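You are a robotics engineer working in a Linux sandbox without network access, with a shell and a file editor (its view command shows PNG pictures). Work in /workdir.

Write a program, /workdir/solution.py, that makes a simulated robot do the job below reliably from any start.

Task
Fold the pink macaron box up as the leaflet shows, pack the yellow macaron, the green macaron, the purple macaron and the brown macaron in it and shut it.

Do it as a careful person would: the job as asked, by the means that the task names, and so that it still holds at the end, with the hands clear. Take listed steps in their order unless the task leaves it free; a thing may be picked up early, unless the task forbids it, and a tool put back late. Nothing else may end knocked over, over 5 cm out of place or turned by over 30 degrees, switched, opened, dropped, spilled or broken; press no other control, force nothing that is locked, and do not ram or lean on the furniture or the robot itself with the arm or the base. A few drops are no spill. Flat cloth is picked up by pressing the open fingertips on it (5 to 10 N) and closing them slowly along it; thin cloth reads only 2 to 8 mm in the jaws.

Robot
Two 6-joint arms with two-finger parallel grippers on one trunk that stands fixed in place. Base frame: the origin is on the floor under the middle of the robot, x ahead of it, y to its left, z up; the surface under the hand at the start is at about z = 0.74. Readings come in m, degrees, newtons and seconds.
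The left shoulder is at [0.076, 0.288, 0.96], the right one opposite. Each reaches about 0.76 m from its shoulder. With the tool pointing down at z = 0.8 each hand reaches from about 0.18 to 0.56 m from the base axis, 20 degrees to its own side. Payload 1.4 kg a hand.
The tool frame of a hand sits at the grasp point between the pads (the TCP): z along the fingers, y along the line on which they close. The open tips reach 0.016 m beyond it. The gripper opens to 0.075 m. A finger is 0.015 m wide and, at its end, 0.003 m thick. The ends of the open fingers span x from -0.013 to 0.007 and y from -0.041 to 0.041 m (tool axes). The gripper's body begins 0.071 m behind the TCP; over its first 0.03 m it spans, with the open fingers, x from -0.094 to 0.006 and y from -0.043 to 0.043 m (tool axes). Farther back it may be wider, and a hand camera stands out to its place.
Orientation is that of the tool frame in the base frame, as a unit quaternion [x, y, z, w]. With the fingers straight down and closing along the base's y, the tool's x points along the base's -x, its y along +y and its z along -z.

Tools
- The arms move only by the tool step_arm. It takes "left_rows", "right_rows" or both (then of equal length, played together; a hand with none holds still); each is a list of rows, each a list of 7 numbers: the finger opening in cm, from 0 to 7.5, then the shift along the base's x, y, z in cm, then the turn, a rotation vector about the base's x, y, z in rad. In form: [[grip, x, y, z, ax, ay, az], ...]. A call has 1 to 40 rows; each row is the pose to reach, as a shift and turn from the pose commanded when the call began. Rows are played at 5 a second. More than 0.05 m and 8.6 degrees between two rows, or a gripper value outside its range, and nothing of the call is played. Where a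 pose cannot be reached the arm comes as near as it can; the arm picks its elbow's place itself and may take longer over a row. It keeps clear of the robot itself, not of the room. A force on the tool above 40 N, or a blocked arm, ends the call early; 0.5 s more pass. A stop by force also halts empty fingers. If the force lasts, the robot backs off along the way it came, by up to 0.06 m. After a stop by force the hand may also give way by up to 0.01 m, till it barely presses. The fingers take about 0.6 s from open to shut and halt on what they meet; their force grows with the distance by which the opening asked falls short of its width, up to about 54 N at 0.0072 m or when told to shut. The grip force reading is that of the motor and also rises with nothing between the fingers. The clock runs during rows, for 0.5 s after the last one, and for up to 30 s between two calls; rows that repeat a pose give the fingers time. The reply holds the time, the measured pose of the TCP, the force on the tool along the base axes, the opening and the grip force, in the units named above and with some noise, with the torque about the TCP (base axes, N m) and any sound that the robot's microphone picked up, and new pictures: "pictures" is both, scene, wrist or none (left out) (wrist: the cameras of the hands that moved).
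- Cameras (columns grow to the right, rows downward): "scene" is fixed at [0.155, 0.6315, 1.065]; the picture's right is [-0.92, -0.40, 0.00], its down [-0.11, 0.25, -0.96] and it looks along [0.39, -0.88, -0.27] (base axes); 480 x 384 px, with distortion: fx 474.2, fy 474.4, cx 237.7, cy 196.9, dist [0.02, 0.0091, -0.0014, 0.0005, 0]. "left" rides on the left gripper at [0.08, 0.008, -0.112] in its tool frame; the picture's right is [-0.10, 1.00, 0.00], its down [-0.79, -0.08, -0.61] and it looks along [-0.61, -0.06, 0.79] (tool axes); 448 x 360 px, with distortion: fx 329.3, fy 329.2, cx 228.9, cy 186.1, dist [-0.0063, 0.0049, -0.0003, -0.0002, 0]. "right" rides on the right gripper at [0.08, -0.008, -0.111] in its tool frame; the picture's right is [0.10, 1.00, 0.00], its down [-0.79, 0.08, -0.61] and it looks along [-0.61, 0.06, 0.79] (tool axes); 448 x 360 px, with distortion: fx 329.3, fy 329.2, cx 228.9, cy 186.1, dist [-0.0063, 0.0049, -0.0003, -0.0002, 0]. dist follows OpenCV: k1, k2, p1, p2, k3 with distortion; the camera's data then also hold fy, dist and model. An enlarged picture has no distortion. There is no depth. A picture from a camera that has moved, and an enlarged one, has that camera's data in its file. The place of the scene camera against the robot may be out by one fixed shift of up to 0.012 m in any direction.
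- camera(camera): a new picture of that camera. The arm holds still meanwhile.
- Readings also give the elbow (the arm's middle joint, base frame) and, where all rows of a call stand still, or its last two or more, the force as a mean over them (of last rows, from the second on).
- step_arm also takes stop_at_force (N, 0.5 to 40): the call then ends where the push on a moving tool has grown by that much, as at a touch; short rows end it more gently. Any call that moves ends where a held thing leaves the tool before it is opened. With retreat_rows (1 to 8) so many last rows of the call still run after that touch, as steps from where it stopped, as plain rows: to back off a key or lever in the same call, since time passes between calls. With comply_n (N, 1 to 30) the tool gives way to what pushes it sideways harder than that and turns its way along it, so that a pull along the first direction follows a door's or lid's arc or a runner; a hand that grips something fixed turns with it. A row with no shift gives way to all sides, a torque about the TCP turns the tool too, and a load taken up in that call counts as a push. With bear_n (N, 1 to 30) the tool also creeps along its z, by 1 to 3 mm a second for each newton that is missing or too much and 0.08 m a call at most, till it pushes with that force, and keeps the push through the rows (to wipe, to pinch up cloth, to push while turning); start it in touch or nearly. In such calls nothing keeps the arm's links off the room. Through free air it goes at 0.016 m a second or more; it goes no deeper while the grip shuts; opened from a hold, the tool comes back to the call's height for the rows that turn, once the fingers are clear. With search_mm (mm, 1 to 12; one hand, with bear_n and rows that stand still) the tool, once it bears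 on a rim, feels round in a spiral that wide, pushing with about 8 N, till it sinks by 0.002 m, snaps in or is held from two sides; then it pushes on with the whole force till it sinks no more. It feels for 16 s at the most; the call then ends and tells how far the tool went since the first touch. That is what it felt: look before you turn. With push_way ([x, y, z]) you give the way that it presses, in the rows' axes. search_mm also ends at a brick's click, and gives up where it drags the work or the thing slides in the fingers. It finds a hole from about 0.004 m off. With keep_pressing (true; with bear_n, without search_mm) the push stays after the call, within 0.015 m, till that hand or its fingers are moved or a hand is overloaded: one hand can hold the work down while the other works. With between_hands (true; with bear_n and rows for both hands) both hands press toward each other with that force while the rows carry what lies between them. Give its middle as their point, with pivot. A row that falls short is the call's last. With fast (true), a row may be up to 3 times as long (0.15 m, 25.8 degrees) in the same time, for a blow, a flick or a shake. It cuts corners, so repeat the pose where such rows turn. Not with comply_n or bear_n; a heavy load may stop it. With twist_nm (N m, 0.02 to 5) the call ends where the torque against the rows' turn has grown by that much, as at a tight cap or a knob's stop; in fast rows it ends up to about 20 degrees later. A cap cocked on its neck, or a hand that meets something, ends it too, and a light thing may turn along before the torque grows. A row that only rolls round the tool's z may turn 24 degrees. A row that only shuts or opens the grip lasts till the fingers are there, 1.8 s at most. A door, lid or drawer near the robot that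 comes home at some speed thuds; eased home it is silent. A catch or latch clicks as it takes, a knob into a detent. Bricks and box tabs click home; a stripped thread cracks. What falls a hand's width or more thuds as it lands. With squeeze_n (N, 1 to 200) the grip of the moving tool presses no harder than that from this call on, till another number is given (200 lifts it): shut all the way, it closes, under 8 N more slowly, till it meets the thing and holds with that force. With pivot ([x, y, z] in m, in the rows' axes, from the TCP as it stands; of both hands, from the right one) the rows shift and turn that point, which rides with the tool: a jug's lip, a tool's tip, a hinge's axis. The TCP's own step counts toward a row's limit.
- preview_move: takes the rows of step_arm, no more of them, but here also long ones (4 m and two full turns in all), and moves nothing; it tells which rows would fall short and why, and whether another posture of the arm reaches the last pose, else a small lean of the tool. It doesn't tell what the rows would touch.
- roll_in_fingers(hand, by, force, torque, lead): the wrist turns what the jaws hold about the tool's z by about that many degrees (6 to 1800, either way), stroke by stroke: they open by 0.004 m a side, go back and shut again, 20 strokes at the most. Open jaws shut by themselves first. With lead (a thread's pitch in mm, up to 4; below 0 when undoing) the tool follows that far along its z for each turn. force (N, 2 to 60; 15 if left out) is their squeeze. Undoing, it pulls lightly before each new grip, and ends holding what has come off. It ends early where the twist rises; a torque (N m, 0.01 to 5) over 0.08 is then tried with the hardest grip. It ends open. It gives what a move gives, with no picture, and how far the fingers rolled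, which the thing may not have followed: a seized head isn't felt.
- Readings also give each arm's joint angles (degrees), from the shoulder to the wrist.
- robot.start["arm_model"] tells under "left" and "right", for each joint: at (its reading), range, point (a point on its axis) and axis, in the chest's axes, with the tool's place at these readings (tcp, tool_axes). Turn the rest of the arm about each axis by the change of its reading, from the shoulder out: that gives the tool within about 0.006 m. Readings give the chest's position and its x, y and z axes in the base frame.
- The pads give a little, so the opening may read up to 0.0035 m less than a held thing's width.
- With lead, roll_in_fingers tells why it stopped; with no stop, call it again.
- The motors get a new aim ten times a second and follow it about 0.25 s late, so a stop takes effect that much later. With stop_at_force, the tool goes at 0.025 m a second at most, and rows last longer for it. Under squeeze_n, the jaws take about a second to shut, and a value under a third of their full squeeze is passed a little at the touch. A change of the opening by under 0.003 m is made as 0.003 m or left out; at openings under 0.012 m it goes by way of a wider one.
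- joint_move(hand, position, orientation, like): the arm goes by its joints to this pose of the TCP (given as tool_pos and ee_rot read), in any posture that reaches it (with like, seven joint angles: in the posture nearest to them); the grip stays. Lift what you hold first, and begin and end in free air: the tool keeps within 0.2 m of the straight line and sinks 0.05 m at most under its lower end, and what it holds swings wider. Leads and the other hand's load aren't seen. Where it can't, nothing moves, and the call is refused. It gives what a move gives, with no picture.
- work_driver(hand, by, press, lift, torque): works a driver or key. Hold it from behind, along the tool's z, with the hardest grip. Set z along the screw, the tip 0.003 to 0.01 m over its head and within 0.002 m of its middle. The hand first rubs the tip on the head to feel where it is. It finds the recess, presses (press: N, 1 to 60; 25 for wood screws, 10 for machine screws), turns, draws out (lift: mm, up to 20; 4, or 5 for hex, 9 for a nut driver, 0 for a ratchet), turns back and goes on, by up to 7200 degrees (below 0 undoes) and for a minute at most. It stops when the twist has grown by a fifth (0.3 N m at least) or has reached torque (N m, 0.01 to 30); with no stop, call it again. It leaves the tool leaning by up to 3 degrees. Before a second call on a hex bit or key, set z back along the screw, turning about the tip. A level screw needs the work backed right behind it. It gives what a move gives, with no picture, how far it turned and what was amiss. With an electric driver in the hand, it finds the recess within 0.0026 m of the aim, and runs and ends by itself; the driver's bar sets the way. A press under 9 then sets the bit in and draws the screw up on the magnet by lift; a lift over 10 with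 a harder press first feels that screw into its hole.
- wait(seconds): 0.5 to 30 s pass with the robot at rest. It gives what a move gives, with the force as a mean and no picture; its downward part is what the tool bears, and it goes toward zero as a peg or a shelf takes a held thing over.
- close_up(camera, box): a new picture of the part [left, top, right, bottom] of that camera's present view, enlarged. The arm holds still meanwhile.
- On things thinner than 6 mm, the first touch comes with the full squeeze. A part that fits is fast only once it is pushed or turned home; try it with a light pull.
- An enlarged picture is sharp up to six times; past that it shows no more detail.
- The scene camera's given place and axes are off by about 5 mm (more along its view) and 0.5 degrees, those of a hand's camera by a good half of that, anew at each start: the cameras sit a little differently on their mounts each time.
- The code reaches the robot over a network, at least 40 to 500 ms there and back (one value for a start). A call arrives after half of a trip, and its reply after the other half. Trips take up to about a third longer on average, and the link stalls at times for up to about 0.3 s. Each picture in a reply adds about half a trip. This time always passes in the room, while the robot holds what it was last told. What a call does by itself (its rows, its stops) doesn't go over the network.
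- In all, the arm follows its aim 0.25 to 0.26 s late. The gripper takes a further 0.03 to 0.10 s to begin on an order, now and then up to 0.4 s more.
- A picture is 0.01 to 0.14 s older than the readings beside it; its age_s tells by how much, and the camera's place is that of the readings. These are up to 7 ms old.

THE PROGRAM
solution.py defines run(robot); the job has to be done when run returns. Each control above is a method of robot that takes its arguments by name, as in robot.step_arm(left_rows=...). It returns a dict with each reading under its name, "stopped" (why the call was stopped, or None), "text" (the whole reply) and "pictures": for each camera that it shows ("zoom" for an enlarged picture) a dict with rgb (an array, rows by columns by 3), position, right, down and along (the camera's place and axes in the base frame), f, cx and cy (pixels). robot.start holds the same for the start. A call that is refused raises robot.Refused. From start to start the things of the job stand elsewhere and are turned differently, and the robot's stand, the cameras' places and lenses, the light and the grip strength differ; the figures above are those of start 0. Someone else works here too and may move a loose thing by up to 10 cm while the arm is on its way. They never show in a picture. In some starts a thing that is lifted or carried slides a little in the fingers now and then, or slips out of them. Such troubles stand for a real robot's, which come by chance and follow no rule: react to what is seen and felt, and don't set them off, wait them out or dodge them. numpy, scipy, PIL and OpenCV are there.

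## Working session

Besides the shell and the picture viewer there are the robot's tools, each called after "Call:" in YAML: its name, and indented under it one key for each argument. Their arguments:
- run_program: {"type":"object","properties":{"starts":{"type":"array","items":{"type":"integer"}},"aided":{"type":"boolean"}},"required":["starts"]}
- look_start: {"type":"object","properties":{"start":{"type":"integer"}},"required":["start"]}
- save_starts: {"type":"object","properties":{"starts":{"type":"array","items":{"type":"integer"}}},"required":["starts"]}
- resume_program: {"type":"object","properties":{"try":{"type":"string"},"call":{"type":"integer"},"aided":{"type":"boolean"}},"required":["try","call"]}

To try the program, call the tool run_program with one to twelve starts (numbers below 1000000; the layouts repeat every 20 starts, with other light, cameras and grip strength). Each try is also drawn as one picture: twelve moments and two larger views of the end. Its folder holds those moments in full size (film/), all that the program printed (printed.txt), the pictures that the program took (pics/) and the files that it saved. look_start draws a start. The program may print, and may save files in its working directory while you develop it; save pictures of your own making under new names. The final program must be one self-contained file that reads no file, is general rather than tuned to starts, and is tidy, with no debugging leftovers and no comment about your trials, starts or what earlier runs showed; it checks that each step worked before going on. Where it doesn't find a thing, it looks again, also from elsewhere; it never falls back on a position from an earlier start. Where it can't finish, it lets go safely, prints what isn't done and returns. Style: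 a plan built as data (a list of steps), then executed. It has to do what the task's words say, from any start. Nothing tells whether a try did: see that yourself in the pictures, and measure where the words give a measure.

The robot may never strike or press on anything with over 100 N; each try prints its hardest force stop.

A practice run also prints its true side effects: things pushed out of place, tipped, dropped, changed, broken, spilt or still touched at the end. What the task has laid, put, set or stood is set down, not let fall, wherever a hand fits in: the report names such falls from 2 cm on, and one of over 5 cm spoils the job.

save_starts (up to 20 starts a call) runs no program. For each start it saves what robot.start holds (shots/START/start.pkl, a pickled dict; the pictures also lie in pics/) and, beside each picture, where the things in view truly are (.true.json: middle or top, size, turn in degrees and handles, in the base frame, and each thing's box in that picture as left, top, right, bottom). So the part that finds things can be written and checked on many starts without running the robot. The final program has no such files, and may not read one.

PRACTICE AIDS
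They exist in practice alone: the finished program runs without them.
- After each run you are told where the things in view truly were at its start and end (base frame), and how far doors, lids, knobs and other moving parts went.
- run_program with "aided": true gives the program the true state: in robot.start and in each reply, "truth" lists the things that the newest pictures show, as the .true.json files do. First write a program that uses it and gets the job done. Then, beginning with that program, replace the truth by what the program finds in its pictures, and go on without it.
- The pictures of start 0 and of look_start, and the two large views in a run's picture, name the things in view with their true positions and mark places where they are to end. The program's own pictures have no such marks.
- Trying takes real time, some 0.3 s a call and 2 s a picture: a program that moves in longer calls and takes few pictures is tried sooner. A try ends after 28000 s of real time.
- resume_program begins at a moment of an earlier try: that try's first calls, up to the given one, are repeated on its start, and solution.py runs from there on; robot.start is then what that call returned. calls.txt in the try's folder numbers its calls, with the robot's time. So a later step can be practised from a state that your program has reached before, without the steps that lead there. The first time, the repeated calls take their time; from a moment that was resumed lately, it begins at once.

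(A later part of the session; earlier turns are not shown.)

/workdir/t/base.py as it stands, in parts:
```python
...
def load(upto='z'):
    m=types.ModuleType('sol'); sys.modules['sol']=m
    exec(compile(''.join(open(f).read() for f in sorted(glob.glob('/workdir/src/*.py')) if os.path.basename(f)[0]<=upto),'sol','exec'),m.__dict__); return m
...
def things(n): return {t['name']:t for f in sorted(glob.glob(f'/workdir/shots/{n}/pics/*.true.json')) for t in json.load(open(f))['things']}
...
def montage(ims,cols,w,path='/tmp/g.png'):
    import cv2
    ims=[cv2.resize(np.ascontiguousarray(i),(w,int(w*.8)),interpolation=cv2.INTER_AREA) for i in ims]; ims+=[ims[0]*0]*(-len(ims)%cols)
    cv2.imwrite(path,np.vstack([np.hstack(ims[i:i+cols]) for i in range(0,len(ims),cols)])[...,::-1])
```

Call:
run_program:
  starts: [40,42,43,47,48,44]
  aided: true

```text
start 40: the program ran to its end; ended at 1021 s after 527 calls; force stops 3, the hardest at 47 N; side effects: mac box lid is still touched; picture: runs/083_start40/film.png
truly, at the start (base frame, m): pink macaron box middle [0.342, -0.053, 0.741], turned -162.0 degrees; macaron middle [0.543, 0.091, 0.757], turned 91.0 degrees; pink macaron box inside top [0.343, -0.055, 0.743], turned -162.0 degrees; macaron middle [0.544, 0.011, 0.757], turned 131.0 degrees; macaron middle [0.544, -0.069, 0.757], turned 171.0 degrees; macaron middle [0.545, -0.149, 0.757], turned -149.0 degrees; pink macaron box inner wall middle [0.295, 0.094, 0.741], turned to 0.0 degrees (shut 90.0, open 0.0); pink macaron box wall top middle [0.303, 0.069, 0.741], turned to -0.0 degrees (shut 90.0, open 0.0); pink macaron box front wall middle [0.312, 0.043, 0.741], turned to -0.0 degrees (shut 90.0, open 0.0); pink macaron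 box left front ear middle [0.402, 0.073, 0.741], turned to -0.0 degrees (shut 90.0, open 0.0); pink macaron box right front ear middle [0.22, 0.015, 0.741], turned to -0.0 degrees (shut 90.0, open 0.0); pink macaron box left side middle [0.434, -0.024, 0.741], turned to -0.0 degrees (shut 90.0, open 0.0); pink macaron box right back ear middle [0.282, -0.178, 0.741], turned to 0.0 degrees (shut 90.0, open 0.0); pink macaron box back wall middle [0.373, -0.149, 0.741], turned to -0.0 degrees (shut 90.0, open 0.0); pink macaron box right side middle [0.251, -0.083, 0.741], turned to -0.0 degrees (shut 90.0, open 0.0); pink macaron box right lid wing middle [0.322, -0.269, 0.741], turned to 0.0 degrees (shut 90.0, open 0.0)
truly, at the end (base frame, m): pink macaron box middle [0.321, 0.077, 0.754], turned 177.0 degrees; macaron middle [0.543, 0.091, 0.757], turned 91.0 degrees; pink macaron box inside top [0.321, 0.075, 0.755], turned 177.0 degrees; macaron middle [0.544, 0.011, 0.757], turned 131.0 degrees; macaron middle [0.544, -0.069, 0.757], turned 171.0 degrees; macaron middle [0.545, -0.149, 0.757], turned -149.0 degrees; pink macaron box lid middle [0.31, -0.118, 0.741], turned to 0.2 degrees (shut 90.0, open 0.0); pink macaron box back wall middle [0.315, -0.023, 0.741], turned to 8.9 degrees (shut 90.0, open 0.0); pink macaron box right lid wing middle [0.235, -0.117, 0.758], turned to 66.0 degrees (shut 90.0, open 0.0); pink macaron box right back ear middle [0.272, 0.003, 0.765], turned to 89.0 degrees (shut 90.0, open 0.0); pink macaron box left lid wing middle [0.384, -0.125, 0.758], turned to 64.5 degrees (shut 90.0, open 0.0); pink macaron box left back ear middle [0.361, -0.003, 0.766], turned to 87.6 degrees (shut 90.0, open 0.0); pink macaron box lid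 flap middle [0.305, -0.197, 0.759], turned to 67.3 degrees (shut 90.0, open 0.0); pink macaron box right side middle [0.25, 0.077, 0.777], turned to 91.1 degrees (shut 90.0, open 0.0); pink macaron box left side middle [0.392, 0.069, 0.777], turned to 89.6 degrees (shut 90.0, open 0.0); pink macaron box inner wall middle [0.324, 0.142, 0.788], turned to 87.5 degrees (shut 90.0, open 0.0)
truly, parts that move: pink macaron box inner wall turns from 90 (shut) to 0 (open) degrees: 0 at the start, -3.3 to 110.9 on the way, 87.5 at the end; pink macaron box wall top turns from 90 (shut) to 0 (open) degrees: -0 at the start, -0 to 100.1 on the way, 91.6 at the end; pink macaron box front wall turns from 90 (shut) to 0 (open) degrees: -0 at the start, -0.1 to 90.5 on the way, 89.4 at the end; pink macaron box left front ear turns from 90 (shut) to 0 (open) degrees: -0 at the start, -77.7 to 166.7 on the way, 89.6 at the end; pink macaron box right front ear turns from 90 (shut) to 0 (open) degrees: -0 at the start, -78.9 to 166.2 on the way, 89.6 at the end; pink macaron box left side turns from 90 (shut) to 0 (open) degrees: -0 at the start, -0 to 160.8 on the way, 89.6 at the end; pink macaron box right back ear turns from 90 (shut) to 0 (open) degrees: 0 at the start, -78.8 to 168.9 on the way, 89 at the end; pink macaron box back wall turns from 90 (shut) to 0 (open) degrees: -0 at the start, -1.4 to 90.5 on the way, 8.9 at the end
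roll the inner wall into its slots: the move was stopped: stopped in row 21 (left hand): the force on the tool passed its limit at 44 N (the readings are from after the stop); the commanded pose is now the measured one
crease the far wing: the move was stopped: stopped in row 7 (left hand): the force on the tool passed its limit at 40 N (the readings are from after the stop); the commanded pose is now the measured one
crease the far wing: a pose was out of reach
crease the far wing: the move was stopped: stopped in row 2 (left hand): the force on the tool passed its limit at 47 N (the readings are from after the stop); the commanded pose is now the measured one
crease the far wing: a pose was out of reach
FAILED 17 crease the far wing
7x2 11x2 17x4 | x=321 y=77 yaw=-3 til~9 inn=88 rid~92 fro~89 ffe~90 nfe~90 far=90 nbe=89 bac=9 nea=91 nw=66 fla=67 fbe=88 fw=64

start 42: the program ran to its end; ended at 914 s after 489 calls; force stops 1, the hardest at 40 N; side effects: mac box front is still touched; mac box inner is still touched; picture: runs/083_start42/film.png
truly, at the start (base frame, m): pink macaron box middle [0.332, -0.008, 0.741], turned -173.0 degrees; macaron middle [0.535, 0.101, 0.757], turned 91.0 degrees; pink macaron box inside top [0.332, -0.009, 0.743], turned -173.0 degrees; macaron middle [0.537, 0.021, 0.757], turned 131.0 degrees; macaron middle [0.538, -0.059, 0.757], turned 171.0 degrees; macaron middle [0.54, -0.139, 0.757], turned -149.0 degrees; pink macaron box back wall middle [0.343, -0.108, 0.741], turned to -0.0 degrees (shut 90.0, open 0.0); pink macaron box inner wall middle [0.314, 0.146, 0.741], turned to 0.0 degrees (shut 90.0, open 0.0); pink macaron box right back ear middle [0.249, -0.118, 0.741], turned to 0.0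 degrees (shut 90.0, open 0.0); pink macaron box wall top middle [0.317, 0.12, 0.741], turned to -0.0 degrees (shut 90.0, open 0.0); pink macaron box left front ear middle [0.415, 0.105, 0.741], turned to -0.0 degrees (shut 90.0, open 0.0); pink macaron box front wall middle [0.32, 0.092, 0.741], turned to -0.0 degrees (shut 90.0, open 0.0); pink macaron box right side middle [0.237, -0.019, 0.741], turned to -0.0 degrees (shut 90.0, open 0.0); pink macaron box lid middle [0.355, -0.203, 0.741], turned to 0.0 degrees (shut 90.0, open 0.0); pink macaron box right lid wing middle [0.27, -0.216, 0.741], turned to 0.0 degrees (shut 90.0, open 0.0); pink macaron box left back ear middle [0.438, -0.096, 0.741], turned to 0.0 degrees (shut 90.0, open 0.0)
truly, at the end (base frame, m): pink macaron box middle [0.334, 0.089, 0.743], turned -180.0 degrees; macaron middle [0.535, 0.101, 0.757], turned 91.0 degrees; pink macaron box inside top [0.334, 0.087, 0.745], turned -180.0 degrees; macaron middle [0.537, 0.021, 0.757], turned 131.0 degrees; macaron middle [0.538, -0.059, 0.757], turned 171.0 degrees; macaron middle [0.54, -0.139, 0.757], turned -149.0 degrees; pink macaron box inner wall middle [0.334, 0.159, 0.77], turned to 106.8 degrees (shut 90.0, open 0.0); pink macaron box front wall middle [0.334, 0.165, 0.769], turned to 90.0 degrees (shut 90.0, open 0.0); pink macaron box wall top middle [0.333, 0.162, 0.793], turned to 73.4 degrees (shut 90.0, open 0.0); pink macaron box left front ear middle [0.376, 0.162, 0.77], turned to 89.6 degrees (shut 90.0, open 0.0); pink macaron box left side middle [0.406, 0.089, 0.769], turned to 88.5 degrees (shut 90.0, open 0.0); pink macaron box right side middle [0.262, 0.089, 0.767], turned to 90.3 degrees (shut 90.0, open 0.0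); pink macaron box left back ear middle [0.379, 0.015, 0.768], turned to 88.9 degrees (shut 90.0, open 0.0); pink macaron box right back ear middle [0.289, 0.015, 0.766], turned to 89.1 degrees (shut 90.0, open 0.0); pink macaron box lid flap middle [0.333, -0.184, 0.814], turned to -1.2 degrees (shut 90.0, open 0.0); pink macaron box back wall middle [0.334, -0.011, 0.745], turned to 7.8 degrees (shut 90.0, open 0.0)
truly, parts that move: pink macaron box back wall turns from 90 (shut) to 0 (open) degrees: -0 at the start, -1.4 to 83.3 on the way, 7.8 at the end; pink macaron box inner wall turns from 90 (shut) to 0 (open) degrees: 0 at the start, -4.7 to 110.2 on the way, 106.8 at the end; pink macaron box right back ear turns from 90 (shut) to 0 (open) degrees: 0 at the start, -76.9 to 169.7 on the way, 89.1 at the end; pink macaron box wall top turns from 90 (shut) to 0 (open) degrees: -0 at the start, -0 to 114.7 on the way, 73.4 at the end; pink macaron box left front ear turns from 90 (shut) to 0 (open) degrees: -0 at the start, -78 to 165.1 on the way, 89.6 at the end; pink macaron box front wall turns from 90 (shut) to 0 (open) degrees: -0 at the start, -0.1 to 90.6 on the way, 90 at the end; pink macaron box right side turns from 90 (shut) to 0 (open) degrees: -0 at the start, -0 to 160.5 on the way, 90.3 at the end; pink macaron box lid turns from 90 (shut) to 0 (open) degrees: 0 at the start, -0.4 to 48.5 on the way, 16.8 at the end
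fold the far front ear in: the move was stopped: stopped in row 2 (right hand): the force on the tool passed its limit at 40 N (the readings are from after the stop); the commanded pose is now the measured one
FAILED 14 bend the far wing of the lid
13x3 14x4 | x=334 y=89 til~1 bac=8 inn=107 nbe=89 rid=73 ffe=90 fro=90 nea=90 nw~1 fbe=89 nfe=90 fla~-1 far=88

start 43: the program ran to its end; ended at 999 s after 458 calls; force stops 0; side effects: none; picture: runs/083_start43/film.png
truly, at the start (base frame, m): pink macaron box middle [0.322, 0.075, 0.741], turned 157.0 degrees; macaron middle [0.539, 0.169, 0.757], turned 90.0 degrees; pink macaron box inside top [0.321, 0.073, 0.743], turned 157.0 degrees; macaron middle [0.539, 0.089, 0.757], turned 130.0 degrees; macaron middle [0.538, 0.009, 0.757], turned 170.0 degrees; macaron middle [0.538, -0.071, 0.757], turned -150.0 degrees; pink macaron box back wall middle [0.282, -0.018, 0.741], turned to -0.0 degrees (shut 90.0, open 0.0); pink macaron box lid middle [0.244, -0.106, 0.741], turned to -0.0 degrees (shut 90.0, open 0.0); pink macaron box left back ear middle [0.37, -0.055, 0.741], turned to 0.0 degrees (shut 90.0, open 0.0); pink macaron box inner wall middle [0.383, 0.217, 0.741], turned to 0.0 degrees (shut 90.0, open 0.0); pink macaron box wall top middle [0.372, 0.192, 0.741], turned to -0.0 degrees (shut 90.0, open 0.0); pink macaron box left lid wing middle [0.322, -0.142, 0.741], turned to 0.0 degrees (shut 90.0, open 0.0); pink macaron box right back ear middle [0.195, 0.02, 0.741], turned to 0.0 degrees (shut 90.0, open 0.0); pink macaron box front wall middle [0.361, 0.167, 0.741], turned to -0.0 degrees (shut 90.0, open 0.0); pink macaron box right front ear middle [0.274, 0.206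, 0.741], turned to -0.0 degrees (shut 90.0, open 0.0); pink macaron box lid flap middle [0.209, -0.189, 0.741], turned to 0.0 degrees (shut 90.0, open 0.0)
truly, at the end (base frame, m): pink macaron box middle [0.322, 0.098, 0.741], turned 177.0 degrees; macaron middle [0.539, 0.169, 0.757], turned 90.0 degrees; pink macaron box inside top [0.322, 0.096, 0.743], turned 177.0 degrees; macaron middle [0.539, 0.089, 0.757], turned 130.0 degrees; macaron middle [0.538, 0.009, 0.757], turned 170.0 degrees; macaron middle [0.538, -0.071, 0.757], turned -150.0 degrees; pink macaron box lid flap middle [0.306, -0.17, 0.797], turned to 66.9 degrees (shut 90.0, open 0.0); pink macaron box right lid wing middle [0.236, -0.092, 0.781], turned to 65.8 degrees (shut 90.0, open 0.0); pink macaron box lid middle [0.311, -0.096, 0.764], turned to -0.5 degrees (shut 90.0, open 0.0); pink macaron box wall top middle [0.327, 0.171, 0.789], turned to 91.7 degrees (shut 90.0, open 0.0); pink macaron box left lid wing middle [0.385, -0.1, 0.781], turned to 64.9 degrees (shut 90.0, open 0.0); pink macaron box front wall middle [0.327, 0.174, 0.766], turned to 89.4 degrees (shut 90.0, open 0.0); pink macaron box inner wall middle [0.326, 0.167, 0.766], turned to 87.4 degrees (shut 90.0, open 0.0); beaded ring middle [0.33, 0.445, 0.745], turned -90.0 degrees; pink macaron box right front ear middle [0.285, 0.173, 0.765], turned to 89.6 degrees (shut 90.0, open 0.0); ribbed ring middle [0.425, 0.445, 0.747], turned -90.0 degrees
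truly, parts that move: pink macaron box back wall turns from 90 (shut) to 0 (open) degrees: -0 at the start, -1.3 to 90.5 on the way, 11.3 at the end; pink macaron box lid turns from 90 (shut) to 0 (open) degrees: -0 at the start, -1.6 to 6.5 on the way, -0.5 at the end; pink macaron box left back ear turns from 90 (shut) to 0 (open) degrees: 0 at the start, -77.9 to 170.4 on the way, 89.9 at the end; pink macaron box inner wall turns from 90 (shut) to 0 (open) degrees: 0 at the start, -4 to 111.2 on the way, 87.4 at the end; pink macaron box wall top turns from 90 (shut) to 0 (open) degrees: -0 at the start, -0 to 103.4 on the way, 91.7 at the end; pink macaron box left lid wing turns from 90 (shut) to 0 (open) degrees: 0 at the start, -0.1 to 125.2 on the way, 64.9 at the end; pink macaron box right back ear turns from 90 (shut) to 0 (open) degrees: 0 at the start, -78.8 to 167.5 on the way, 89.4 at the end; pink macaron box front wall turns from 90 (shut) to 0 (open) degrees: -0 at the start, -0 to 90.5 on the way, 89.4 at the end
crease the far wing: a pose was out of reach
crease the far wing: a pose was out of reach
crease the far wing: a pose was out of reach
crease the far wing: a pose was out of reach
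FAILED 17 crease the far wing
17x4 | x=322 y=98 yaw=-3 bac~10 fbe~90 inn=87 rid=92 fw=65 nbe~89 fro=89 nfe=90 fla=67 nea~91 ffe=90 far~91 nw=66

start 47: the program ran to its end; ended at 712 s after 397 calls; force stops 4, the hardest at 56 N; side effects: none; picture: runs/083_start47/film.png
truly, at the start (base frame, m): pink macaron box middle [0.323, 0.026, 0.741], turned -178.0 degrees; macaron middle [0.492, 0.042, 0.757], turned 86.0 degrees; pink macaron box inside top [0.323, 0.024, 0.743], turned -178.0 degrees; macaron middle [0.487, -0.038, 0.757], turned 126.0 degrees; macaron middle [0.481, -0.118, 0.757], turned 166.0 degrees; macaron middle [0.475, -0.198, 0.757], turned -154.0 degrees; pink macaron box lid middle [0.329, -0.17, 0.741], turned to 0.0 degrees (shut 90.0, open 0.0); pink macaron box front wall middle [0.32, 0.127, 0.741], turned to -0.0 degrees (shut 90.0, open 0.0); pink macaron box left lid wing middle [0.414, -0.171, 0.741], turned to 0.0 degrees (shut 90.0, open 0.0); pink macaron box wall top middle [0.319, 0.154, 0.741], turned to -0.0 degrees (shut 90.0, open 0.0); pink macaron box lid flap middle [0.331, -0.261, 0.741], turned to 0.0 degrees (shut 90.0, open 0.0); pink macaron box inner wall middle [0.318, 0.181, 0.741], turned to 0.0 degrees (shut 90.0, open 0.0); pink macaron box left front ear middle [0.415, 0.131, 0.741], turned to -0.0 degrees (shut 90.0, open 0.0); pink macaron box left side middle [0.418, 0.029, 0.741], turned to -0.0 degrees (shut 90.0, open 0.0); pink macaron box right front ear middle [0.224, 0.126, 0.741], turned to -0.0 degrees (shut 90.0, open 0.0); pink macaron box right lid wing middle [0.243, -0.176, 0.741], turned to 0.0 degrees (shut 90.0, open 0.0)
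truly, at the end (base frame, m): pink macaron box middle [0.307, 0.02, 0.742], turned 179.0 degrees; macaron middle [0.495, 0.043, 0.757], turned 91.0 degrees; pink macaron box inside top [0.307, 0.018, 0.743], turned 179.0 degrees; macaron middle [0.496, -0.037, 0.757], turned 130.0 degrees; macaron middle [0.496, -0.117, 0.757], turned 170.0 degrees; macaron middle [0.495, -0.197, 0.757], turned -150.0 degrees; pink macaron box wall top middle [0.308, 0.148, 0.742], turned to -0.0 degrees (shut 90.0, open 0.0); pink macaron box front wall middle [0.308, 0.121, 0.742], turned to 0.0 degrees (shut 90.0, open 0.0); pink macaron box inner wall middle [0.308, 0.175, 0.742], turned to -0.0 degrees (shut 90.0, open 0.0); pink macaron box left front ear middle [0.399, 0.116, 0.763], turned to -35.0 degrees (shut 90.0, open 0.0); pink macaron box right front ear middle [0.218, 0.116, 0.766], turned to -40.2 degrees (shut 90.0, open 0.0); pink macaron box lid middle [0.305, -0.176, 0.742], turned to -0.0 degrees (shut 90.0, open 0.0); pink macaron box lid flap middle [0.304, -0.267, 0.742], turned to 0.2 degrees (shut 90.0, open 0.0); pink macaron box right lid wing middle [0.22, -0.178, 0.742], turned to 0.2 degrees (shut 90.0, open 0.0); pink macaron box left lid wing middle [0.39, -0.18, 0.742], turned to 0.3 degrees (shut 90.0, open 0.0); pink macaron box left side middle [0.381, 0.019, 0.765], turned to 82.8 degrees (shut 90.0, open 0.0)
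truly, parts that move: pink macaron box lid turns from 90 (shut) to 0 (open) degrees: 0 at the start, -0.1 to 0 on the way, -0 at the end; pink macaron box front wall turns from 90 (shut) to 0 (open) degrees: -0 at the start, -0 to 0.1 on the way, 0 at the end; pink macaron box left lid wing turns from 90 (shut) to 0 (open) degrees: 0 at the start, 0 to 0.4 on the way, 0.3 at the end; pink macaron box wall top turns from 90 (shut) to 0 (open) degrees: -0 at the start, -0 to -0 on the way, -0 at the end; pink macaron box lid flap turns from 90 (shut) to 0 (open) degrees: 0 at the start, 0 to 0.2 on the way, 0.2 at the end; pink macaron box inner wall turns from 90 (shut) to 0 (open) degrees: 0 at the start, 0 to 0 on the way, -0 at the end; pink macaron box left front ear turns from 90 (shut) to 0 (open) degrees: -0 at the start, -78.5 to -0 on the way, -35 at the end; pink macaron box left side turns from 90 (shut) to 0 (open) degrees: -0 at the start, -0 to 161 on the way, 82.8 at the end
fold the far front ear in: the move was stopped: stopped in row 9 (left hand): the force on the tool passed its limit at 41 N (the readings are from after the stop); the commanded pose is now the measured one
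fold the far front ear in: the move was stopped: stopped in row 9 (left hand): the force on the tool passed its limit at 55 N (the readings are from after the stop); the commanded pose is now the measured one
fold the far front ear in: the move was stopped: stopped in row 9 (left hand): the force on the tool passed its limit at 56 N (the readings are from after the stop); the commanded pose is now the measured one
fold the far front ear in: the move was stopped: stopped in row 7 (right hand): the force on the tool passed its limit at 42 N (the readings are from after the stop); the commanded pose is now the measured one
FAILED 5 fold the far front ear in
5x4 | x=307 y=20 yaw=-1 ffe=-35 far=83 nfe=-40 nea~92 nbe~85 fbe~75

start 48: the program ran to its end; ended at 917 s after 444 calls; force stops 0; side effects: none; picture: runs/083_start48/film.png
truly, at the start (base frame, m): pink macaron box middle [0.381, 0.069, 0.741], turned 146.0 degrees; macaron middle [0.595, 0.12, 0.757], turned 90.0 degrees; pink macaron box inside top [0.38, 0.067, 0.743], turned 146.0 degrees; macaron middle [0.595, 0.04, 0.757], turned 130.0 degrees; macaron middle [0.595, -0.04, 0.757], turned 170.0 degrees; macaron middle [0.595, -0.12, 0.757], turned -150.0 degrees; pink macaron box lid middle [0.27, -0.093, 0.741], turned to -0.0 degrees (shut 90.0, open 0.0); pink macaron box left lid wing middle [0.339, -0.144, 0.741], turned to 0.0 degrees (shut 90.0, open 0.0); pink macaron box back wall middle [0.324, -0.014, 0.741], turned to -0.0 degrees (shut 90.0, open 0.0); pink macaron box left back ear middle [0.403, -0.068, 0.741], turned to 0.0 degrees (shut 90.0, open 0.0); pink macaron box lid flap middle [0.219, -0.168, 0.741], turned to 0.0 degrees (shut 90.0, open 0.0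); pink macaron box right lid wing middle [0.198, -0.048, 0.741], turned to 0.0 degrees (shut 90.0, open 0.0); pink macaron box right back ear middle [0.245, 0.04, 0.741], turned to 0.0 degrees (shut 90.0, open 0.0); pink macaron box right side middle [0.302, 0.123, 0.741], turned to -0.0 degrees (shut 90.0, open 0.0); pink macaron box right front ear middle [0.359, 0.207, 0.741], turned to -0.0 degrees (shut 90.0, open 0.0); pink macaron box left side middle [0.46, 0.015, 0.741], turned to -0.0 degrees (shut 90.0, open 0.0)
truly, at the end (base frame, m): pink macaron box middle [0.347, 0.059, 0.741], turned 179.0 degrees; macaron middle [0.595, 0.12, 0.757], turned 90.0 degrees; pink macaron box inside top [0.347, 0.057, 0.743], turned 179.0 degrees; macaron middle [0.595, 0.04, 0.757], turned 130.0 degrees; macaron middle [0.595, -0.04, 0.757], turned 170.0 degrees; macaron middle [0.595, -0.12, 0.757], turned -150.0 degrees; pink macaron box wall top middle [0.349, 0.132, 0.79], turned to 81.9 degrees (shut 90.0, open 0.0); pink macaron box front wall middle [0.349, 0.136, 0.766], turned to 89.5 degrees (shut 90.0, open 0.0); pink macaron box inner wall middle [0.349, 0.129, 0.767], turned to 97.2 degrees (shut 90.0, open 0.0); pink macaron box right side middle [0.276, 0.061, 0.766], turned to 91.4 degrees (shut 90.0, open 0.0); pink macaron box left side middle [0.419, 0.057, 0.766], turned to 89.9 degrees (shut 90.0, open 0.0); pink macaron box lid flap middle [0.341, -0.211, 0.791], turned to 66.4 degrees (shut 90.0, open 0.0); pink macaron box right back ear middle [0.302, -0.013, 0.765], turned to 89.8 degrees (shut 90.0, open 0.0); pink macaron box right lid wing middle [0.278, -0.134, 0.779], turned to 95.9 degrees (shut 90.0, open 0.0); pink macaron box left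 back ear middle [0.39, -0.016, 0.765], turned to 88.4 degrees (shut 90.0, open 0.0); pink macaron box lid middle [0.343, -0.136, 0.761], turned to -0.6 degrees (shut 90.0, open 0.0)
truly, parts that move: pink macaron box lid turns from 90 (shut) to 0 (open) degrees: -0 at the start, -1.9 to 6.2 on the way, -0.6 at the end; pink macaron box left lid wing turns from 90 (shut) to 0 (open) degrees: 0 at the start, -0.6 to 172 on the way, 97.9 at the end; pink macaron box back wall turns from 90 (shut) to 0 (open) degrees: -0 at the start, -1.4 to 89.6 on the way, 9.5 at the end; pink macaron box left back ear turns from 90 (shut) to 0 (open) degrees: 0 at the start, -77 to 167.2 on the way, 88.4 at the end; pink macaron box lid flap turns from 90 (shut) to 0 (open) degrees: 0 at the start, -15.7 to 129 on the way, 66.4 at the end; pink macaron box right lid wing turns from 90 (shut) to 0 (open) degrees: 0 at the start, 0 to 170 on the way, 95.9 at the end; pink macaron box right back ear turns from 90 (shut) to 0 (open) degrees: 0 at the start, -78 to 166.9 on the way, 89.8 at the end; pink macaron box right side turns from 90 (shut) to 0 (open) degrees: -0 at the start, -0 to 160.8 on the way, 91.4 at the end
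FAILED 19 let the lid go
19x2 | x=347 y=59 yaw=-1 fw~98 bac~9 fbe~88 fla=66 nw=96 nbe=90 nea=91 nfe=90 far=90 fro=90 rid=82 inn=97 ffe=90

start 44: the program ran to its end; ended at 1050 s after 509 calls; force stops 3, the hardest at 43 N; side effects: none; picture: runs/083_start44/film.png
truly, at the start (base frame, m): pink macaron box middle [0.355, 0.013, 0.741], turned 162.0 degrees; macaron middle [0.546, 0.012, 0.757], turned -89.0 degrees; pink macaron box inside top [0.354, 0.012, 0.743], turned 162.0 degrees; macaron middle [0.545, 0.092, 0.757], turned -49.0 degrees; macaron middle [0.544, 0.172, 0.757], turned -9.0 degrees; macaron middle [0.543, 0.252, 0.757], turned 31.0 degrees; pink macaron box right front ear middle [0.296, 0.14, 0.741], turned to -0.0 degrees (shut 90.0, open 0.0); pink macaron box inner wall middle [0.403, 0.161, 0.741], turned to 0.0 degrees (shut 90.0, open 0.0); pink macaron box right back ear middle [0.233, -0.052, 0.741], turned to 0.0 degrees (shut 90.0, open 0.0); pink macaron box wall top middle [0.395, 0.135, 0.741], turned to -0.0 degrees (shut 90.0, open 0.0); pink macaron box back wall middle [0.323, -0.083, 0.741], turned to -0.0 degrees (shut 90.0, open 0.0); pink macaron box front wall middle [0.386, 0.109, 0.741], turned to -0.0 degrees (shut 90.0, open 0.0); pink macaron box right lid wing middle [0.211, -0.149, 0.741], turned to 0.0 degrees (shut 90.0, open 0.0); pink macaron box right side middle [0.264, 0.043, 0.741], turned to -0.0 degrees (shut 90.0, open 0.0); pink macaron box lid middle [0.293, -0.173, 0.741], turned to -0.0 degrees (shut 90.0, open 0.0); pink macaron box left back ear middle [0.414, -0.112, 0.741], turned to 0.0 degrees (shut 90.0, open 0.0)
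truly, at the end (base frame, m): pink macaron box middle [0.319, 0.075, 0.741], turned 176.0 degrees; macaron middle [0.546, 0.012, 0.757], turned -89.0 degrees; pink macaron box inside top [0.319, 0.073, 0.743], turned 176.0 degrees; macaron middle [0.545, 0.092, 0.757], turned -49.0 degrees; macaron middle [0.544, 0.172, 0.757], turned -9.0 degrees; macaron middle [0.543, 0.252, 0.757], turned 31.0 degrees; pink macaron box lid flap middle [0.298, -0.194, 0.789], turned to 67.6 degrees (shut 90.0, open 0.0); pink macaron box right lid wing middle [0.23, -0.114, 0.777], turned to 66.6 degrees (shut 90.0, open 0.0); pink macaron box lid middle [0.304, -0.119, 0.76], turned to -0.8 degrees (shut 90.0, open 0.0); pink macaron box left lid wing middle [0.379, -0.126, 0.776], turned to 64.0 degrees (shut 90.0, open 0.0); pink macaron box wall top middle [0.325, 0.148, 0.789], turned to 92.3 degrees (shut 90.0, open 0.0); pink macaron box front wall middle [0.325, 0.152, 0.766], turned to 89.4 degrees (shut 90.0, open 0.0); pink macaron box right front ear middle [0.283, 0.152, 0.766], turned to 89.6 degrees (shut 90.0, open 0.0); pink macaron box inner wall middle [0.325, 0.145, 0.765], turned to 86.8 degrees (shut 90.0, open 0.0); beaded ring middle [0.33, 0.445, 0.745], turned -90.0 degrees; ribbed ring middle [0.425, 0.445, 0.747], turned -90.0 degrees
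truly, parts that move: pink macaron box right front ear turns from 90 (shut) to 0 (open) degrees: -0 at the start, -72 to 165.1 on the way, 89.6 at the end; pink macaron box inner wall turns from 90 (shut) to 0 (open) degrees: 0 at the start, -3.9 to 108.6 on the way, 86.8 at the end; pink macaron box right back ear turns from 90 (shut) to 0 (open) degrees: 0 at the start, -71.9 to 169.3 on the way, 90.1 at the end; pink macaron box wall top turns from 90 (shut) to 0 (open) degrees: -0 at the start, -0 to 111 on the way, 92.3 at the end; pink macaron box back wall turns from 90 (shut) to 0 (open) degrees: -0 at the start, -1.4 to 90.5 on the way, 9.1 at the end; pink macaron box front wall turns from 90 (shut) to 0 (open) degrees: -0 at the start, -0.1 to 90.5 on the way, 89.4 at the end; pink macaron box right lid wing turns from 90 (shut) to 0 (open) degrees: 0 at the start, 0 to 129.8 on the way, 66.6 at the end; pink macaron box right side turns from 90 (shut) to 0 (open) degrees: -0 at the start, -0 to 158.9 on the way, 89.9 at the end
roll the inner wall into its slots: the move was stopped: stopped in row 22 (left hand): the force on the tool passed its limit at 43 N (the readings are from after the stop); the commanded pose is now the measured one
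crease the far wing: a pose was out of reach
crease the far wing: the move was stopped: stopped in row 2 (left hand): the force on the tool passed its limit at 42 N (the readings are from after the stop); the commanded pose is now the measured one
crease the far wing: a pose was out of reach
crease the far wing: the move was stopped: stopped in row 3 (left hand): the force on the tool passed its limit at 43 N (the readings are from after the stop); the commanded pose is now the measured one
FAILED 17 crease the far wing
2x2 11x2 17x4 | x=319 y=75 yaw=-4 nfe=90 inn=87 nbe~90 rid=92 bac~6 fro=89 nw=67 nea~90 lid=-1 fbe~89 fla=68 fw=64 ffe=90 far~90
```

```bash
cd /workdir; cat > t/tr <<'EOF'
#!/bin/bash
# tr RUN [before] [max]: troubles with the lines before them
/workdir/t/lg $1 "touch" | grep -B${2:-2} -A1 -m${3:-3} "! stopped\|! .*short" | sed 's/the force on the tool passed its limit at/F/; s/(the readings.*//; s/; the commanded.*//' | cut -c1-150
EOF
chmod +x t/tr; for s in 40 42 43 44; do echo "--- $s"; t/tr 083_start$s 2 3; done; echo; grep -h " ! " runs/083_start43/log.txt | tail -1
```

```text
--- 40
333 lift_wall l aim [-0 115 49] off [-1.5 1.2 -0.4] felt [1 1 -3] w72.2 g0 T0.6
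334 roll_front l aim [-0 65 73.5] off [1.4 -0.5 -0.6] felt [0 -0 4] ff [0 -4 0] w72.2 g1 T-1.0
335 ! stopped in row 21 (left hand): F 44 N 
335 roll_front l aim [4.3 57.4 49.6] off [0 0 0] felt [0 -2 -16] w31.5 g0 T5.6
--
454 pin_lid l aim [-12 -163 45] off [-4.4 1 -7.5] felt [3 -3 -1] w0.0 g42 T-0.2
455 pin_lid l aim [-12 -163 14] off [-4.4 1.7 -8.4] felt [-1 1 0] w0.0 g42 T0.6
459 ! left hand out of reach, approached as far as the arm can: row 6 (row 6: the arm would meet the robot's body; short by 0.01 m and 2.0 degrees) | 
459 bear l aim [-17.8 -164.1 1.9] off [0 0 0] felt [2 -7 -15] w0.0 g0 T5.7
--
474 pin_lid l aim [-12 -163 45] off [-5.5 9.5 -12 ] felt [2 -2 -1] w0.0 g42 T0.0
475 pin_lid l aim [-12 -163 14] off [-6 9.9 -10.6] felt [0 -1 -5] w0.0 g41 T2.5
479 ! left hand out of reach, approached as far as the arm can: row 4 (row 4: the arm would meet the robot's body; short by 0.013 m and 3.0 degrees)
479 bear l aim [-21 -150.7 -6.2] off [0 0 0] felt [1 -14 -37] w0.0 g42 T13.6
--- 42
219 fold_ear l aim [66.5 46 33 ] off [1.3 0.5 -0.4] felt [5 -3 -4] w11.0 g1 T0.0
220 fold_ear l aim [42 52 75] off [-5.9 6.4 -7.6] felt [1 2 15] w61.5 g16 T-6.4
222 ! stopped in row 2 (right hand): F 40 N 
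222 TROUBLE the move was stopped: stopped in row 2 (right hand): F 40 N 
--- 43
383 pin_lid l aim [-12 -163 45] off [0.9 1.9 -0 ] felt [2 -2 -1] w0.0 g39 T0.3
384 pin_lid l aim [-12 -163 14] off [-0.7 1.3 -0 ] felt [-1 2 -1] w0.0 g40 T1.1
390 ! left hand out of reach, approached as far as the arm can: row 6 (row 6: the arm would meet the robot's body; short by 0.01 m and 2.0 degrees)
390 bear l aim [-16.2 -158 -0.2] off [0 0 0] felt [2 -3 -19] w0.0 g39 T7.9
--
393 withdraw r aim [-19.8 -350 205.5] off [1 0.4 0 ] felt [4 -0 -0] w74.9 g0 T-0.5
396 back_off l aim [-16.2 -158 -0.2] off [-0 -5 3.1] felt [1 -1 -19] w11.2 g0 T8.1
397 ! left hand out of reach, approached as far as the arm can: row 1 (row 1: the arm would meet the robot's body; short by 0.011 m and 1.0 degrees)
397 back_off l aim [-16.3 -163 3 ] off [0 0 0] felt [2 -2 -18] w11.2 g0 T7.6
--
402 -- try 2
405 pin_lid l aim [-12 -163 45] off [-13.9 40.6 -27.7] felt [3 -1 -0] w0.0 g40 T-0.3
406 ! left hand out of reach, approached as far as the arm can: row 3 (row 3: the arm would meet the robot's body; short by 0.006 m and 0.0 degrees)
406 pin_lid l aim [-25.4 -121.7 10.4] off [0 0 0] felt [1 -1 -3] w0.0 g40 T0.7
--- 44
316 lift_wall l aim [-0 115 49] off [0.7 0.8 -0.7] felt [-2 2 -1] w70.8 g0 T0.4
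317 roll_front l aim [-0 65 73.5] off [-0.3 1.8 -1.3] felt [-2 -1 5] ff [0 -4 0] w73.7 g0 T-1.0
318 ! stopped in row 22 (left hand): F 43 N 
318 roll_front l aim [0.2 60.8 47.7] off [0 0 0] felt [-1 -2 -15] w29.8 g1 T5.3
--
437 pin_lid l aim [-12 -163 45] off [-4.7 3.2 -7.1] felt [2 -3 -0] w0.0 g46 T-0.2
438 pin_lid l aim [-12 -163 14] off [-4.6 3 -8.3] felt [-1 1 -1] w0.0 g46 T1.5
442 ! left hand out of reach, approached as far as the arm can: row 3 (row 3: the arm would meet the robot's body; short by 0.004 m and 1.0 degrees)
442 bear l aim [-18.8 -158.2 -2.1] off [0 0 0] felt [2 -13 -28] w0.0 g47 T10.0
--
445 withdraw r aim [-19.8 -350 205.5] off [-1.8 -3.8 -4.2] felt [3 0 -1] w75.0 g0 T-0.3
448 back_off l aim [-18.8 -158.2 -2.1] off [0.1 -5.9 3 ] felt [2 -11 -28] w11.5 g0 T10.4
449 ! left hand out of reach, approached as far as the arm can: row 1 (row 1: the arm would meet the robot's body; short by 0.012 m and 1.0 degrees)
449 back_off l aim [-18.6 -164.2 1 ] off [0 0 0] felt [3 -12 -27] w11.5 g0 T9.8

453    ! left hand out of reach, approached as far as the arm can: row 1 (row 1: the arm would meet the robot's body; short by 0.011 m and 1.0 degrees)
```

```bash
cd /workdir; t/lg 083_start47 "touch\|drag\|track\|pry" | sed -n '/== 3 /,/try 2/p' | grep "OBS\|==\|pin\|bear\|!\|TROU" | cut -c1-130;  t/lg 083_start47 | grep -B3 -m1 " ! " | cut -c1-130; echo 48; t/lg 083_start48 | sed -n '/== 19 /,$p' | grep OBS; echo 42;  t/lg 083_start42 | sed -n '/== 11 /,$p' | grep "OBS\|==" | cut -c1-150
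```

```text
210 == 3 fold the near back ear in t=352
233 OBS 8 540 0.89 x=335(336) y=20(15) yaw=-1(0) ffe=-42(-41) fbe=-37(-41) 0s
238 pin l aim [-8 24 25] off [-0.4 1.5 -1.1] felt [-1 2 -0] w0.0 g42 T0.9
242 bear l aim [-8 24 5] off [-2 -2.9 1.4] felt [0 -0 -17] ff [0 0 -23] w0.0 g41 T6.2
243 bear l aim [-8 24 4.2] off [-2.8 -3.8 1.6] felt [1 -3 -24] ff [0 0 -23] w0.0 g41 T8.1
244 OBS 9 222 0.90 x=336(336) y=18(13) yaw=-1(0) fbe=-38(-41) 0s
255 OBS 10 210 0.83 x=336(337) y=16(12) yaw=-0(0) ffe=-44(-41) nbe=86(90) 0s
255 == 4 fold the far back ear in t=440
279 OBS 11 508 0.87 x=317(319) y=21(16) yaw=-1(0) fbe=-37(-41) nbe=85(90) 1s
284 pin l aim [-8 24 25] off [-1.7 1.5 -0.7] felt [-0 1 -1] w0.0 g42 T0.9
289 bear l aim [-8 24 4.8] off [-2.3 -1.5 0.2] felt [-1 1 -13] ff [0 0 -23] w0.0 g42 T4.9
290 bear l aim [-8 24 3.3] off [-2.7 -3.5 2.7] felt [1 -3 -23] ff [0 0 -23] w0.0 g41 T7.7
291 OBS 12 211 0.83 x=318(319) y=18(14) yaw=-1(-1) ffe=-43(-41) nbe=87(90) 0s
302 OBS 13 209 0.78 x=318(319) y=16(13) yaw=-1(0) far=89(88) fbe=88(89) 0s
302 == 5 fold the far front ear in t=529
307 pin r aim [-18 -20 25] off [-1.7 0.1 0.7] felt [-1 -1 -0] w0.0 g42 T0.9
312 bear r aim [-18 -20 4.3] off [-4.5 1.9 2.1] felt [0 -0 -18] ff [0 0 -23] w0.0 g41 T6.8
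313 bear r aim [-18 -20 3.6] off [-7 3.1 1.8] felt [1 3 -25] ff [0 0 -23] w0.0 g42 T8.8
314 OBS 14 212 0.93 x=318(319) y=20(13) yaw=-1(0) 0s
316 ! stopped in row 9 (left hand): the force on the tool passed its limit at 41 N (the readings are from after the stop); the com
316 TROUBLE the move was stopped: stopped in row 9 (left hand): the force on the tool passed its limit at 41 N (the readings are f
327 OBS 15 250 0.94 x=316(317) y=17(11) yaw=-0(0) far=84 ffe=-38(-37) 0s
312 bear r aim [-18 -20 4.3] off [-4.5 1.9 2.1] felt [0 -0 -18] ff [0 0 -23] w0.0 g41 T6.8
313 bear r aim [-18 -20 3.6] off [-7 3.1 1.8] felt [1 3 -25] ff [0 0 -23] w0.0 g42 T8.8
314 OBS 14 212 0.93 x=318(319) y=20(13) yaw=-1(0) 0s
316 ! stopped in row 9 (left hand): the force on the tool passed its limit at 41 N (the readings are from after the stop); the com
48
436 OBS 26 463 0.73 x=352(347) y=58(59) yaw=-1(-1) fbe=89 nea=81(91) nfe=84(90) nbe=85(90) fro=84(90) rid=74(82) inn=94(97) bac=10 fw=104 1s
444 OBS 27 415 0.71 x=352(347) y=58(59) yaw=-1(-1) nea=81(91) nfe=84(90) nbe=98(90) fro=83(90) rid=70(82) inn=93(97) bac=11 1s
42
343 == 11 roll the inner wall into its slots t=604
355 OBS 17 183 0.92 x=355(348) y=23(23) yaw=0(-1) far=89(91) fbe=89(71) rid=76(81) inn=104(98) 1s
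355 == 12 seat the front wall t=632
360 OBS 18 267 0.88 x=357(348) y=24(22) yaw=0(-1) rid=76(81) inn=104(98) 0s
366 OBS 19 200 0.90 x=357(348) y=23(23) yaw=1(-1) fbe=75 rid=76(81) inn=104(98) 1s
366 == 13 raise the back wall t=657
371 OBS 20 206 0.90 x=356(348) y=22(23) yaw=1(-1) fbe=75(71) rid=76(81) inn=104(98) 0s
387 OBS 21 223 0.84 x=344(335) y=14(16) yaw=-0(-1) far=86(89) nea=84(91) fro=84(90) rid=74(78) bac=7(0) 1s
405 OBS 22 215 0.86 x=342(333) y=15(17) yaw=-0(-2) far=85(88) fbe=81(81) nea=84(90) nbe=85(85) fro=80(90) rid=70(73) inn=103(108) bac=15 1s
423 OBS 23 269 0.90 x=341(332) y=17(19) yaw=0(-1) fbe=86(89) nea=85(90) fro=84(90) rid=67(73) inn=102(107) bac=33 lid=18 1s
425 == 14 bend the far wing of the lid t=774
439 OBS 24 218 0.65 x=342(330) y=94(90) yaw=-1(0) far=90(88) nea=82(90) nbe=74(89) fro=91(90) rid=64(73) inn=102(107) bac=36 lid=9 fw=39 0s
455 OBS 25 168 0.60 x=339(330) y=88(90) yaw=0(-1) far=87(88) nea=84(90) nfe=81(90) nbe=81(89) fro=85(90) rid=61(73) inn=101(107) bac=25 lid=22 fw=-1 0
471 OBS 26 172 0.62 x=341(333) y=88(90) yaw=1(0) nea=84(90) nfe=79(90) nbe=82(89) fro=84(90) rid=60(74) inn=101(107) bac=19(8) lid=28 fw=-0 0s
487 OBS 27 182 0.64 x=341(334) y=88(89) yaw=1(0) nea=83(90) nfe=78(90) nbe=82(89) fro=83(90) rid=60(73) inn=101(107) bac=17(8) fw=0 0s
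```

```bash
cd /workdir; t/lg 083_start42 | sed -n '/== 12 /,/== 14 /p' | grep "seat_f\|raise_back\|take_box\|carry" | cut -c1-118 | head -19;  t/lg 083_start42 | sed -n '/== 14 /,/try 2/p' | grep "bend_w" | cut -c1-118; t/lg 083_start43 | sed -n '/== 12 /,/== 14 /p' | grep "seat_f\|raise_back\|OBS" | cut -c1-118; python3 - <<'EOF'
import cv2,glob
f=sorted(glob.glob('/workdir/runs/083_start47/film/*')); print(len(f),f[-3:])
EOF
```

```text
361 seat_front l aim [0 67 58] off [1.3 -4.5 -1.5] felt [1 1 -1] w0.0 g38 T0.7
362 seat_front l aim [0 67 52] off [2.6 -38.5 -26.8] felt [2 -3 -1] ff [0 -5.5 -25 ] w0.0 g37 T-0.0
363 seat_front l aim [-0 69 75] off [3.3 -4.6 -1 ] felt [-0 -0 1] w0.0 g38 T-0.7
372 take_box l aim [-0 73 85] off [2.8 -4.2 1.2] felt [4 -2 -0] w35.7 g0 T-0.7
373 take_box l aim [0 73 20] off [5.5 -2.9 -1.2] felt [-1 1 1] w8.7 g33 T0.6
374 carry_box l aim [-0 74.1 23.2] off [3.3 -2 -0.8] felt [-2 1 4] w8.7 g33 T-0.7
375 carry_box l aim [0 73 20] off [4.2 -4.5 0.8] felt [4 -3 -3] w8.7 g33 T-0.2
376 raise_back r aim [0 -350 60] off [-2.6 -8.3 -6.5] felt [1 -0 -3] w0.0 g37 T-0.1
377 raise_back l aim [0 87.7 21.2] off [1.8 -0.9 -2.1] felt [1 -1 -2] w8.7 g33 T-0.0
378 raise_back r aim [-0 -95.5 135.7] off [-5 -3 -8.5] felt [1 -1 -2] w0.0 g38 T0.5
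379 raise_back r aim [0 -127.4 32.3] off [-3.5 -6.8 -9.5] felt [0 4 -0] ff [0 2.6 2.3] w0.0 g37 T-0.4
379 raise_back l aim [0 72.3 17.8] off [2.6 -8.6 1.8] felt [3 -2 -8] w9.3 g35 T1.5
380 raise_back r aim [-0 -77.8 65.2] off [-7.3 -26.9 -33.7] felt [2 12 3] ff [0 3.7 -0.7] w0.0 g37 T-1.6
381 raise_back r aim [0 -168.9 47.7] off [2.8 -7.4 -6.4] felt [1 -0 2] w0.0 g38 T-0.7
381 raise_back l aim [-0 73 20] off [4.8 -7.1 1.1] felt [-1 0 2] w9.0 g30 T-0.0
382 raise_back r aim [-0 -285.1 199.7] off [-2.3 -6.7 -7 ] felt [-0 1 3] w0.0 g38 T-0.5
392 carry_box l aim [-0 74.1 23.2] off [2.8 -1.4 -0.4] felt [-4 2 3] w8.7 g30 T-0.1
393 carry_box l aim [0 73 20] off [3 -2.7 0.7] felt [3 -3 -2] w8.7 g30 T-0.6
394 raise_back r aim [0 -350 60] off [-1 -7.9 -4.4] felt [3 -2 -3] w0.0 g41 T-0.3
428 bend_wing l aim [0 73 20] off [4 -3 0.6] felt [2 -2 -2] w8.7 g32 T-0.1
429 bend_wing r aim [-0 -255 199.4] off [-1.4 -6.9 -4.1] felt [-1 -2 1] w69.0 g0 T-0.2
430 bend_wing r aim [86 -184.2 111.3] off [-3.4 -4.5 -5.4] felt [4 -1 1] w2.3 g52 T-0.1
431 bend_wing r aim [55.1 -173 120.3] off [0.5 -13.5 -5.5] felt [-3 3 -1] w2.3 g53 T-0.2
432 bend_wing r aim [73.6 -234.9 202.6] off [-1.2 -7.2 -4.7] felt [-2 0 -0] w20.3 g0 T-0.6
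433 bend_wing r aim [0 -255 199.4] off [2.1 -5.6 -4.9] felt [-3 -0 2] w69.9 g0 T-0.3
434 bend_wing l aim [0 73 20] off [-3.4 -1.3 2.1] felt [2 -1 -5] w8.7 g32 T0.5
304 OBS 16 218 0.83 x=353(356) y=20(22) yaw=-5(-5) rid=92(80) inn=88(99) 0s
305 seat_front l aim [0 67 58] off [0 -0.8 -0.5] felt [1 -0 -1] w0.0 g39 T0.5
306 seat_front l aim [0 67 52] off [4.4 -0.3 -2.1] felt [-2 0 -23] ff [0 -5.5 -25 ] w0.0 g39 T8.5
307 seat_front l aim [-0 69 75] off [0.6 0.3 0.9] felt [-1 1 2] w0.0 g39 T-0.9
310 OBS 17 227 0.91 x=352(356) y=20(22) yaw=-4(-5) rid=84(94) inn=96(86) 1s
315 OBS 18 235 0.91 x=351(356) y=19(22) yaw=-4(-5) fbe=89(86) rid=84(94) inn=96(86) 0s
320 raise_back r aim [0 -350 60] off [0.4 -2.1 -0.2] felt [1 -1 -2] w0.0 g39 T-0.0
321 raise_back l aim [0 87.7 21.2] off [1.1 2.8 -1.6] felt [-0 -2 -2] w9.0 g35 T0.5
322 raise_back r aim [-0 -95.5 135.7] off [-1.9 -0.5 -1.4] felt [-1 -2 -3] w0.0 g39 T0.9
323 raise_back r aim [0 -127.4 32.3] off [2.9 -0 1.2] felt [-1 3 -2] ff [0 2.6 2.3] w0.0 g40 T0.5
323 raise_back l aim [0 72.3 17.8] off [0.3 -4.2 1.8] felt [2 -1 -5] w9.0 g35 T1.0
324 raise_back r aim [-0 -77.8 65.2] off [-0.3 0.6 -1.1] felt [-0 0 6] ff [0 3.7 -0.7] w0.0 g40 T-1.4
325 raise_back r aim [0 -168.9 47.7] off [2.4 -0.2 0.3] felt [0 -1 4] w0.0 g39 T-1.0
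325 raise_back l aim [-0 73 20] off [-1.1 2.4 0.6] felt [-0 2 2] w9.0 g34 T-0.2
326 raise_back r aim [-0 -285.1 199.7] off [1 0.3 -0 ] felt [-0 0 3] w0.0 g40 T-0.5
331 OBS 19 240 0.87 x=340(345) y=20(24) yaw=-1(-1) nea=85(92) nfe=88(90) nbe=86(90) rid=84(94) inn=96(87) lid=-1 1s
12 ['/workdir/runs/083_start47/film/09_539s.png', '/workdir/runs/083_start47/film/10_633s.png', '/workdir/runs/083_start47/film/11_712s.png']
```

```bash
cd /workdir; grep -c "left the tool" runs/083*/log.txt | paste -sd' '; python3 - <<'EOF'
import sys; sys.path.insert(0,'t')
from base import *
import cv2
for n in(7,): 
    for k,t in things(n).items():
        if 'box' not in k: print(k,np.round(np.array(t.get('centre',t.get('top')))*1000),t.get('size'))
D=pickle.load(open('runs/083_start47/log.pkl','rb'))
o=D['obs']; ims=[D['pics'][i]['rgb'] for k in(14,15) for i in o[k]['pics']]
ims.append(cv2.imread('runs/083_start47/film/09_539s.png')[...,::-1])
montage(ims,3,440)
EOF
```

```text
runs/083_start40/log.txt:0 runs/083_start42/log.txt:0 runs/083_start43/log.txt:0 runs/083_start44/log.txt:0 runs/083_start47/log.txt:0 runs/083_start48/log.txt:0
macaron [ 476. -198.  757.] [0.046, 0.046, 0.023]
beaded ring [280. 295. 745.] [0.05, 0.05, 0.01]
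ribbed ring [375. 295. 747.] [0.048, 0.048, 0.015]
```

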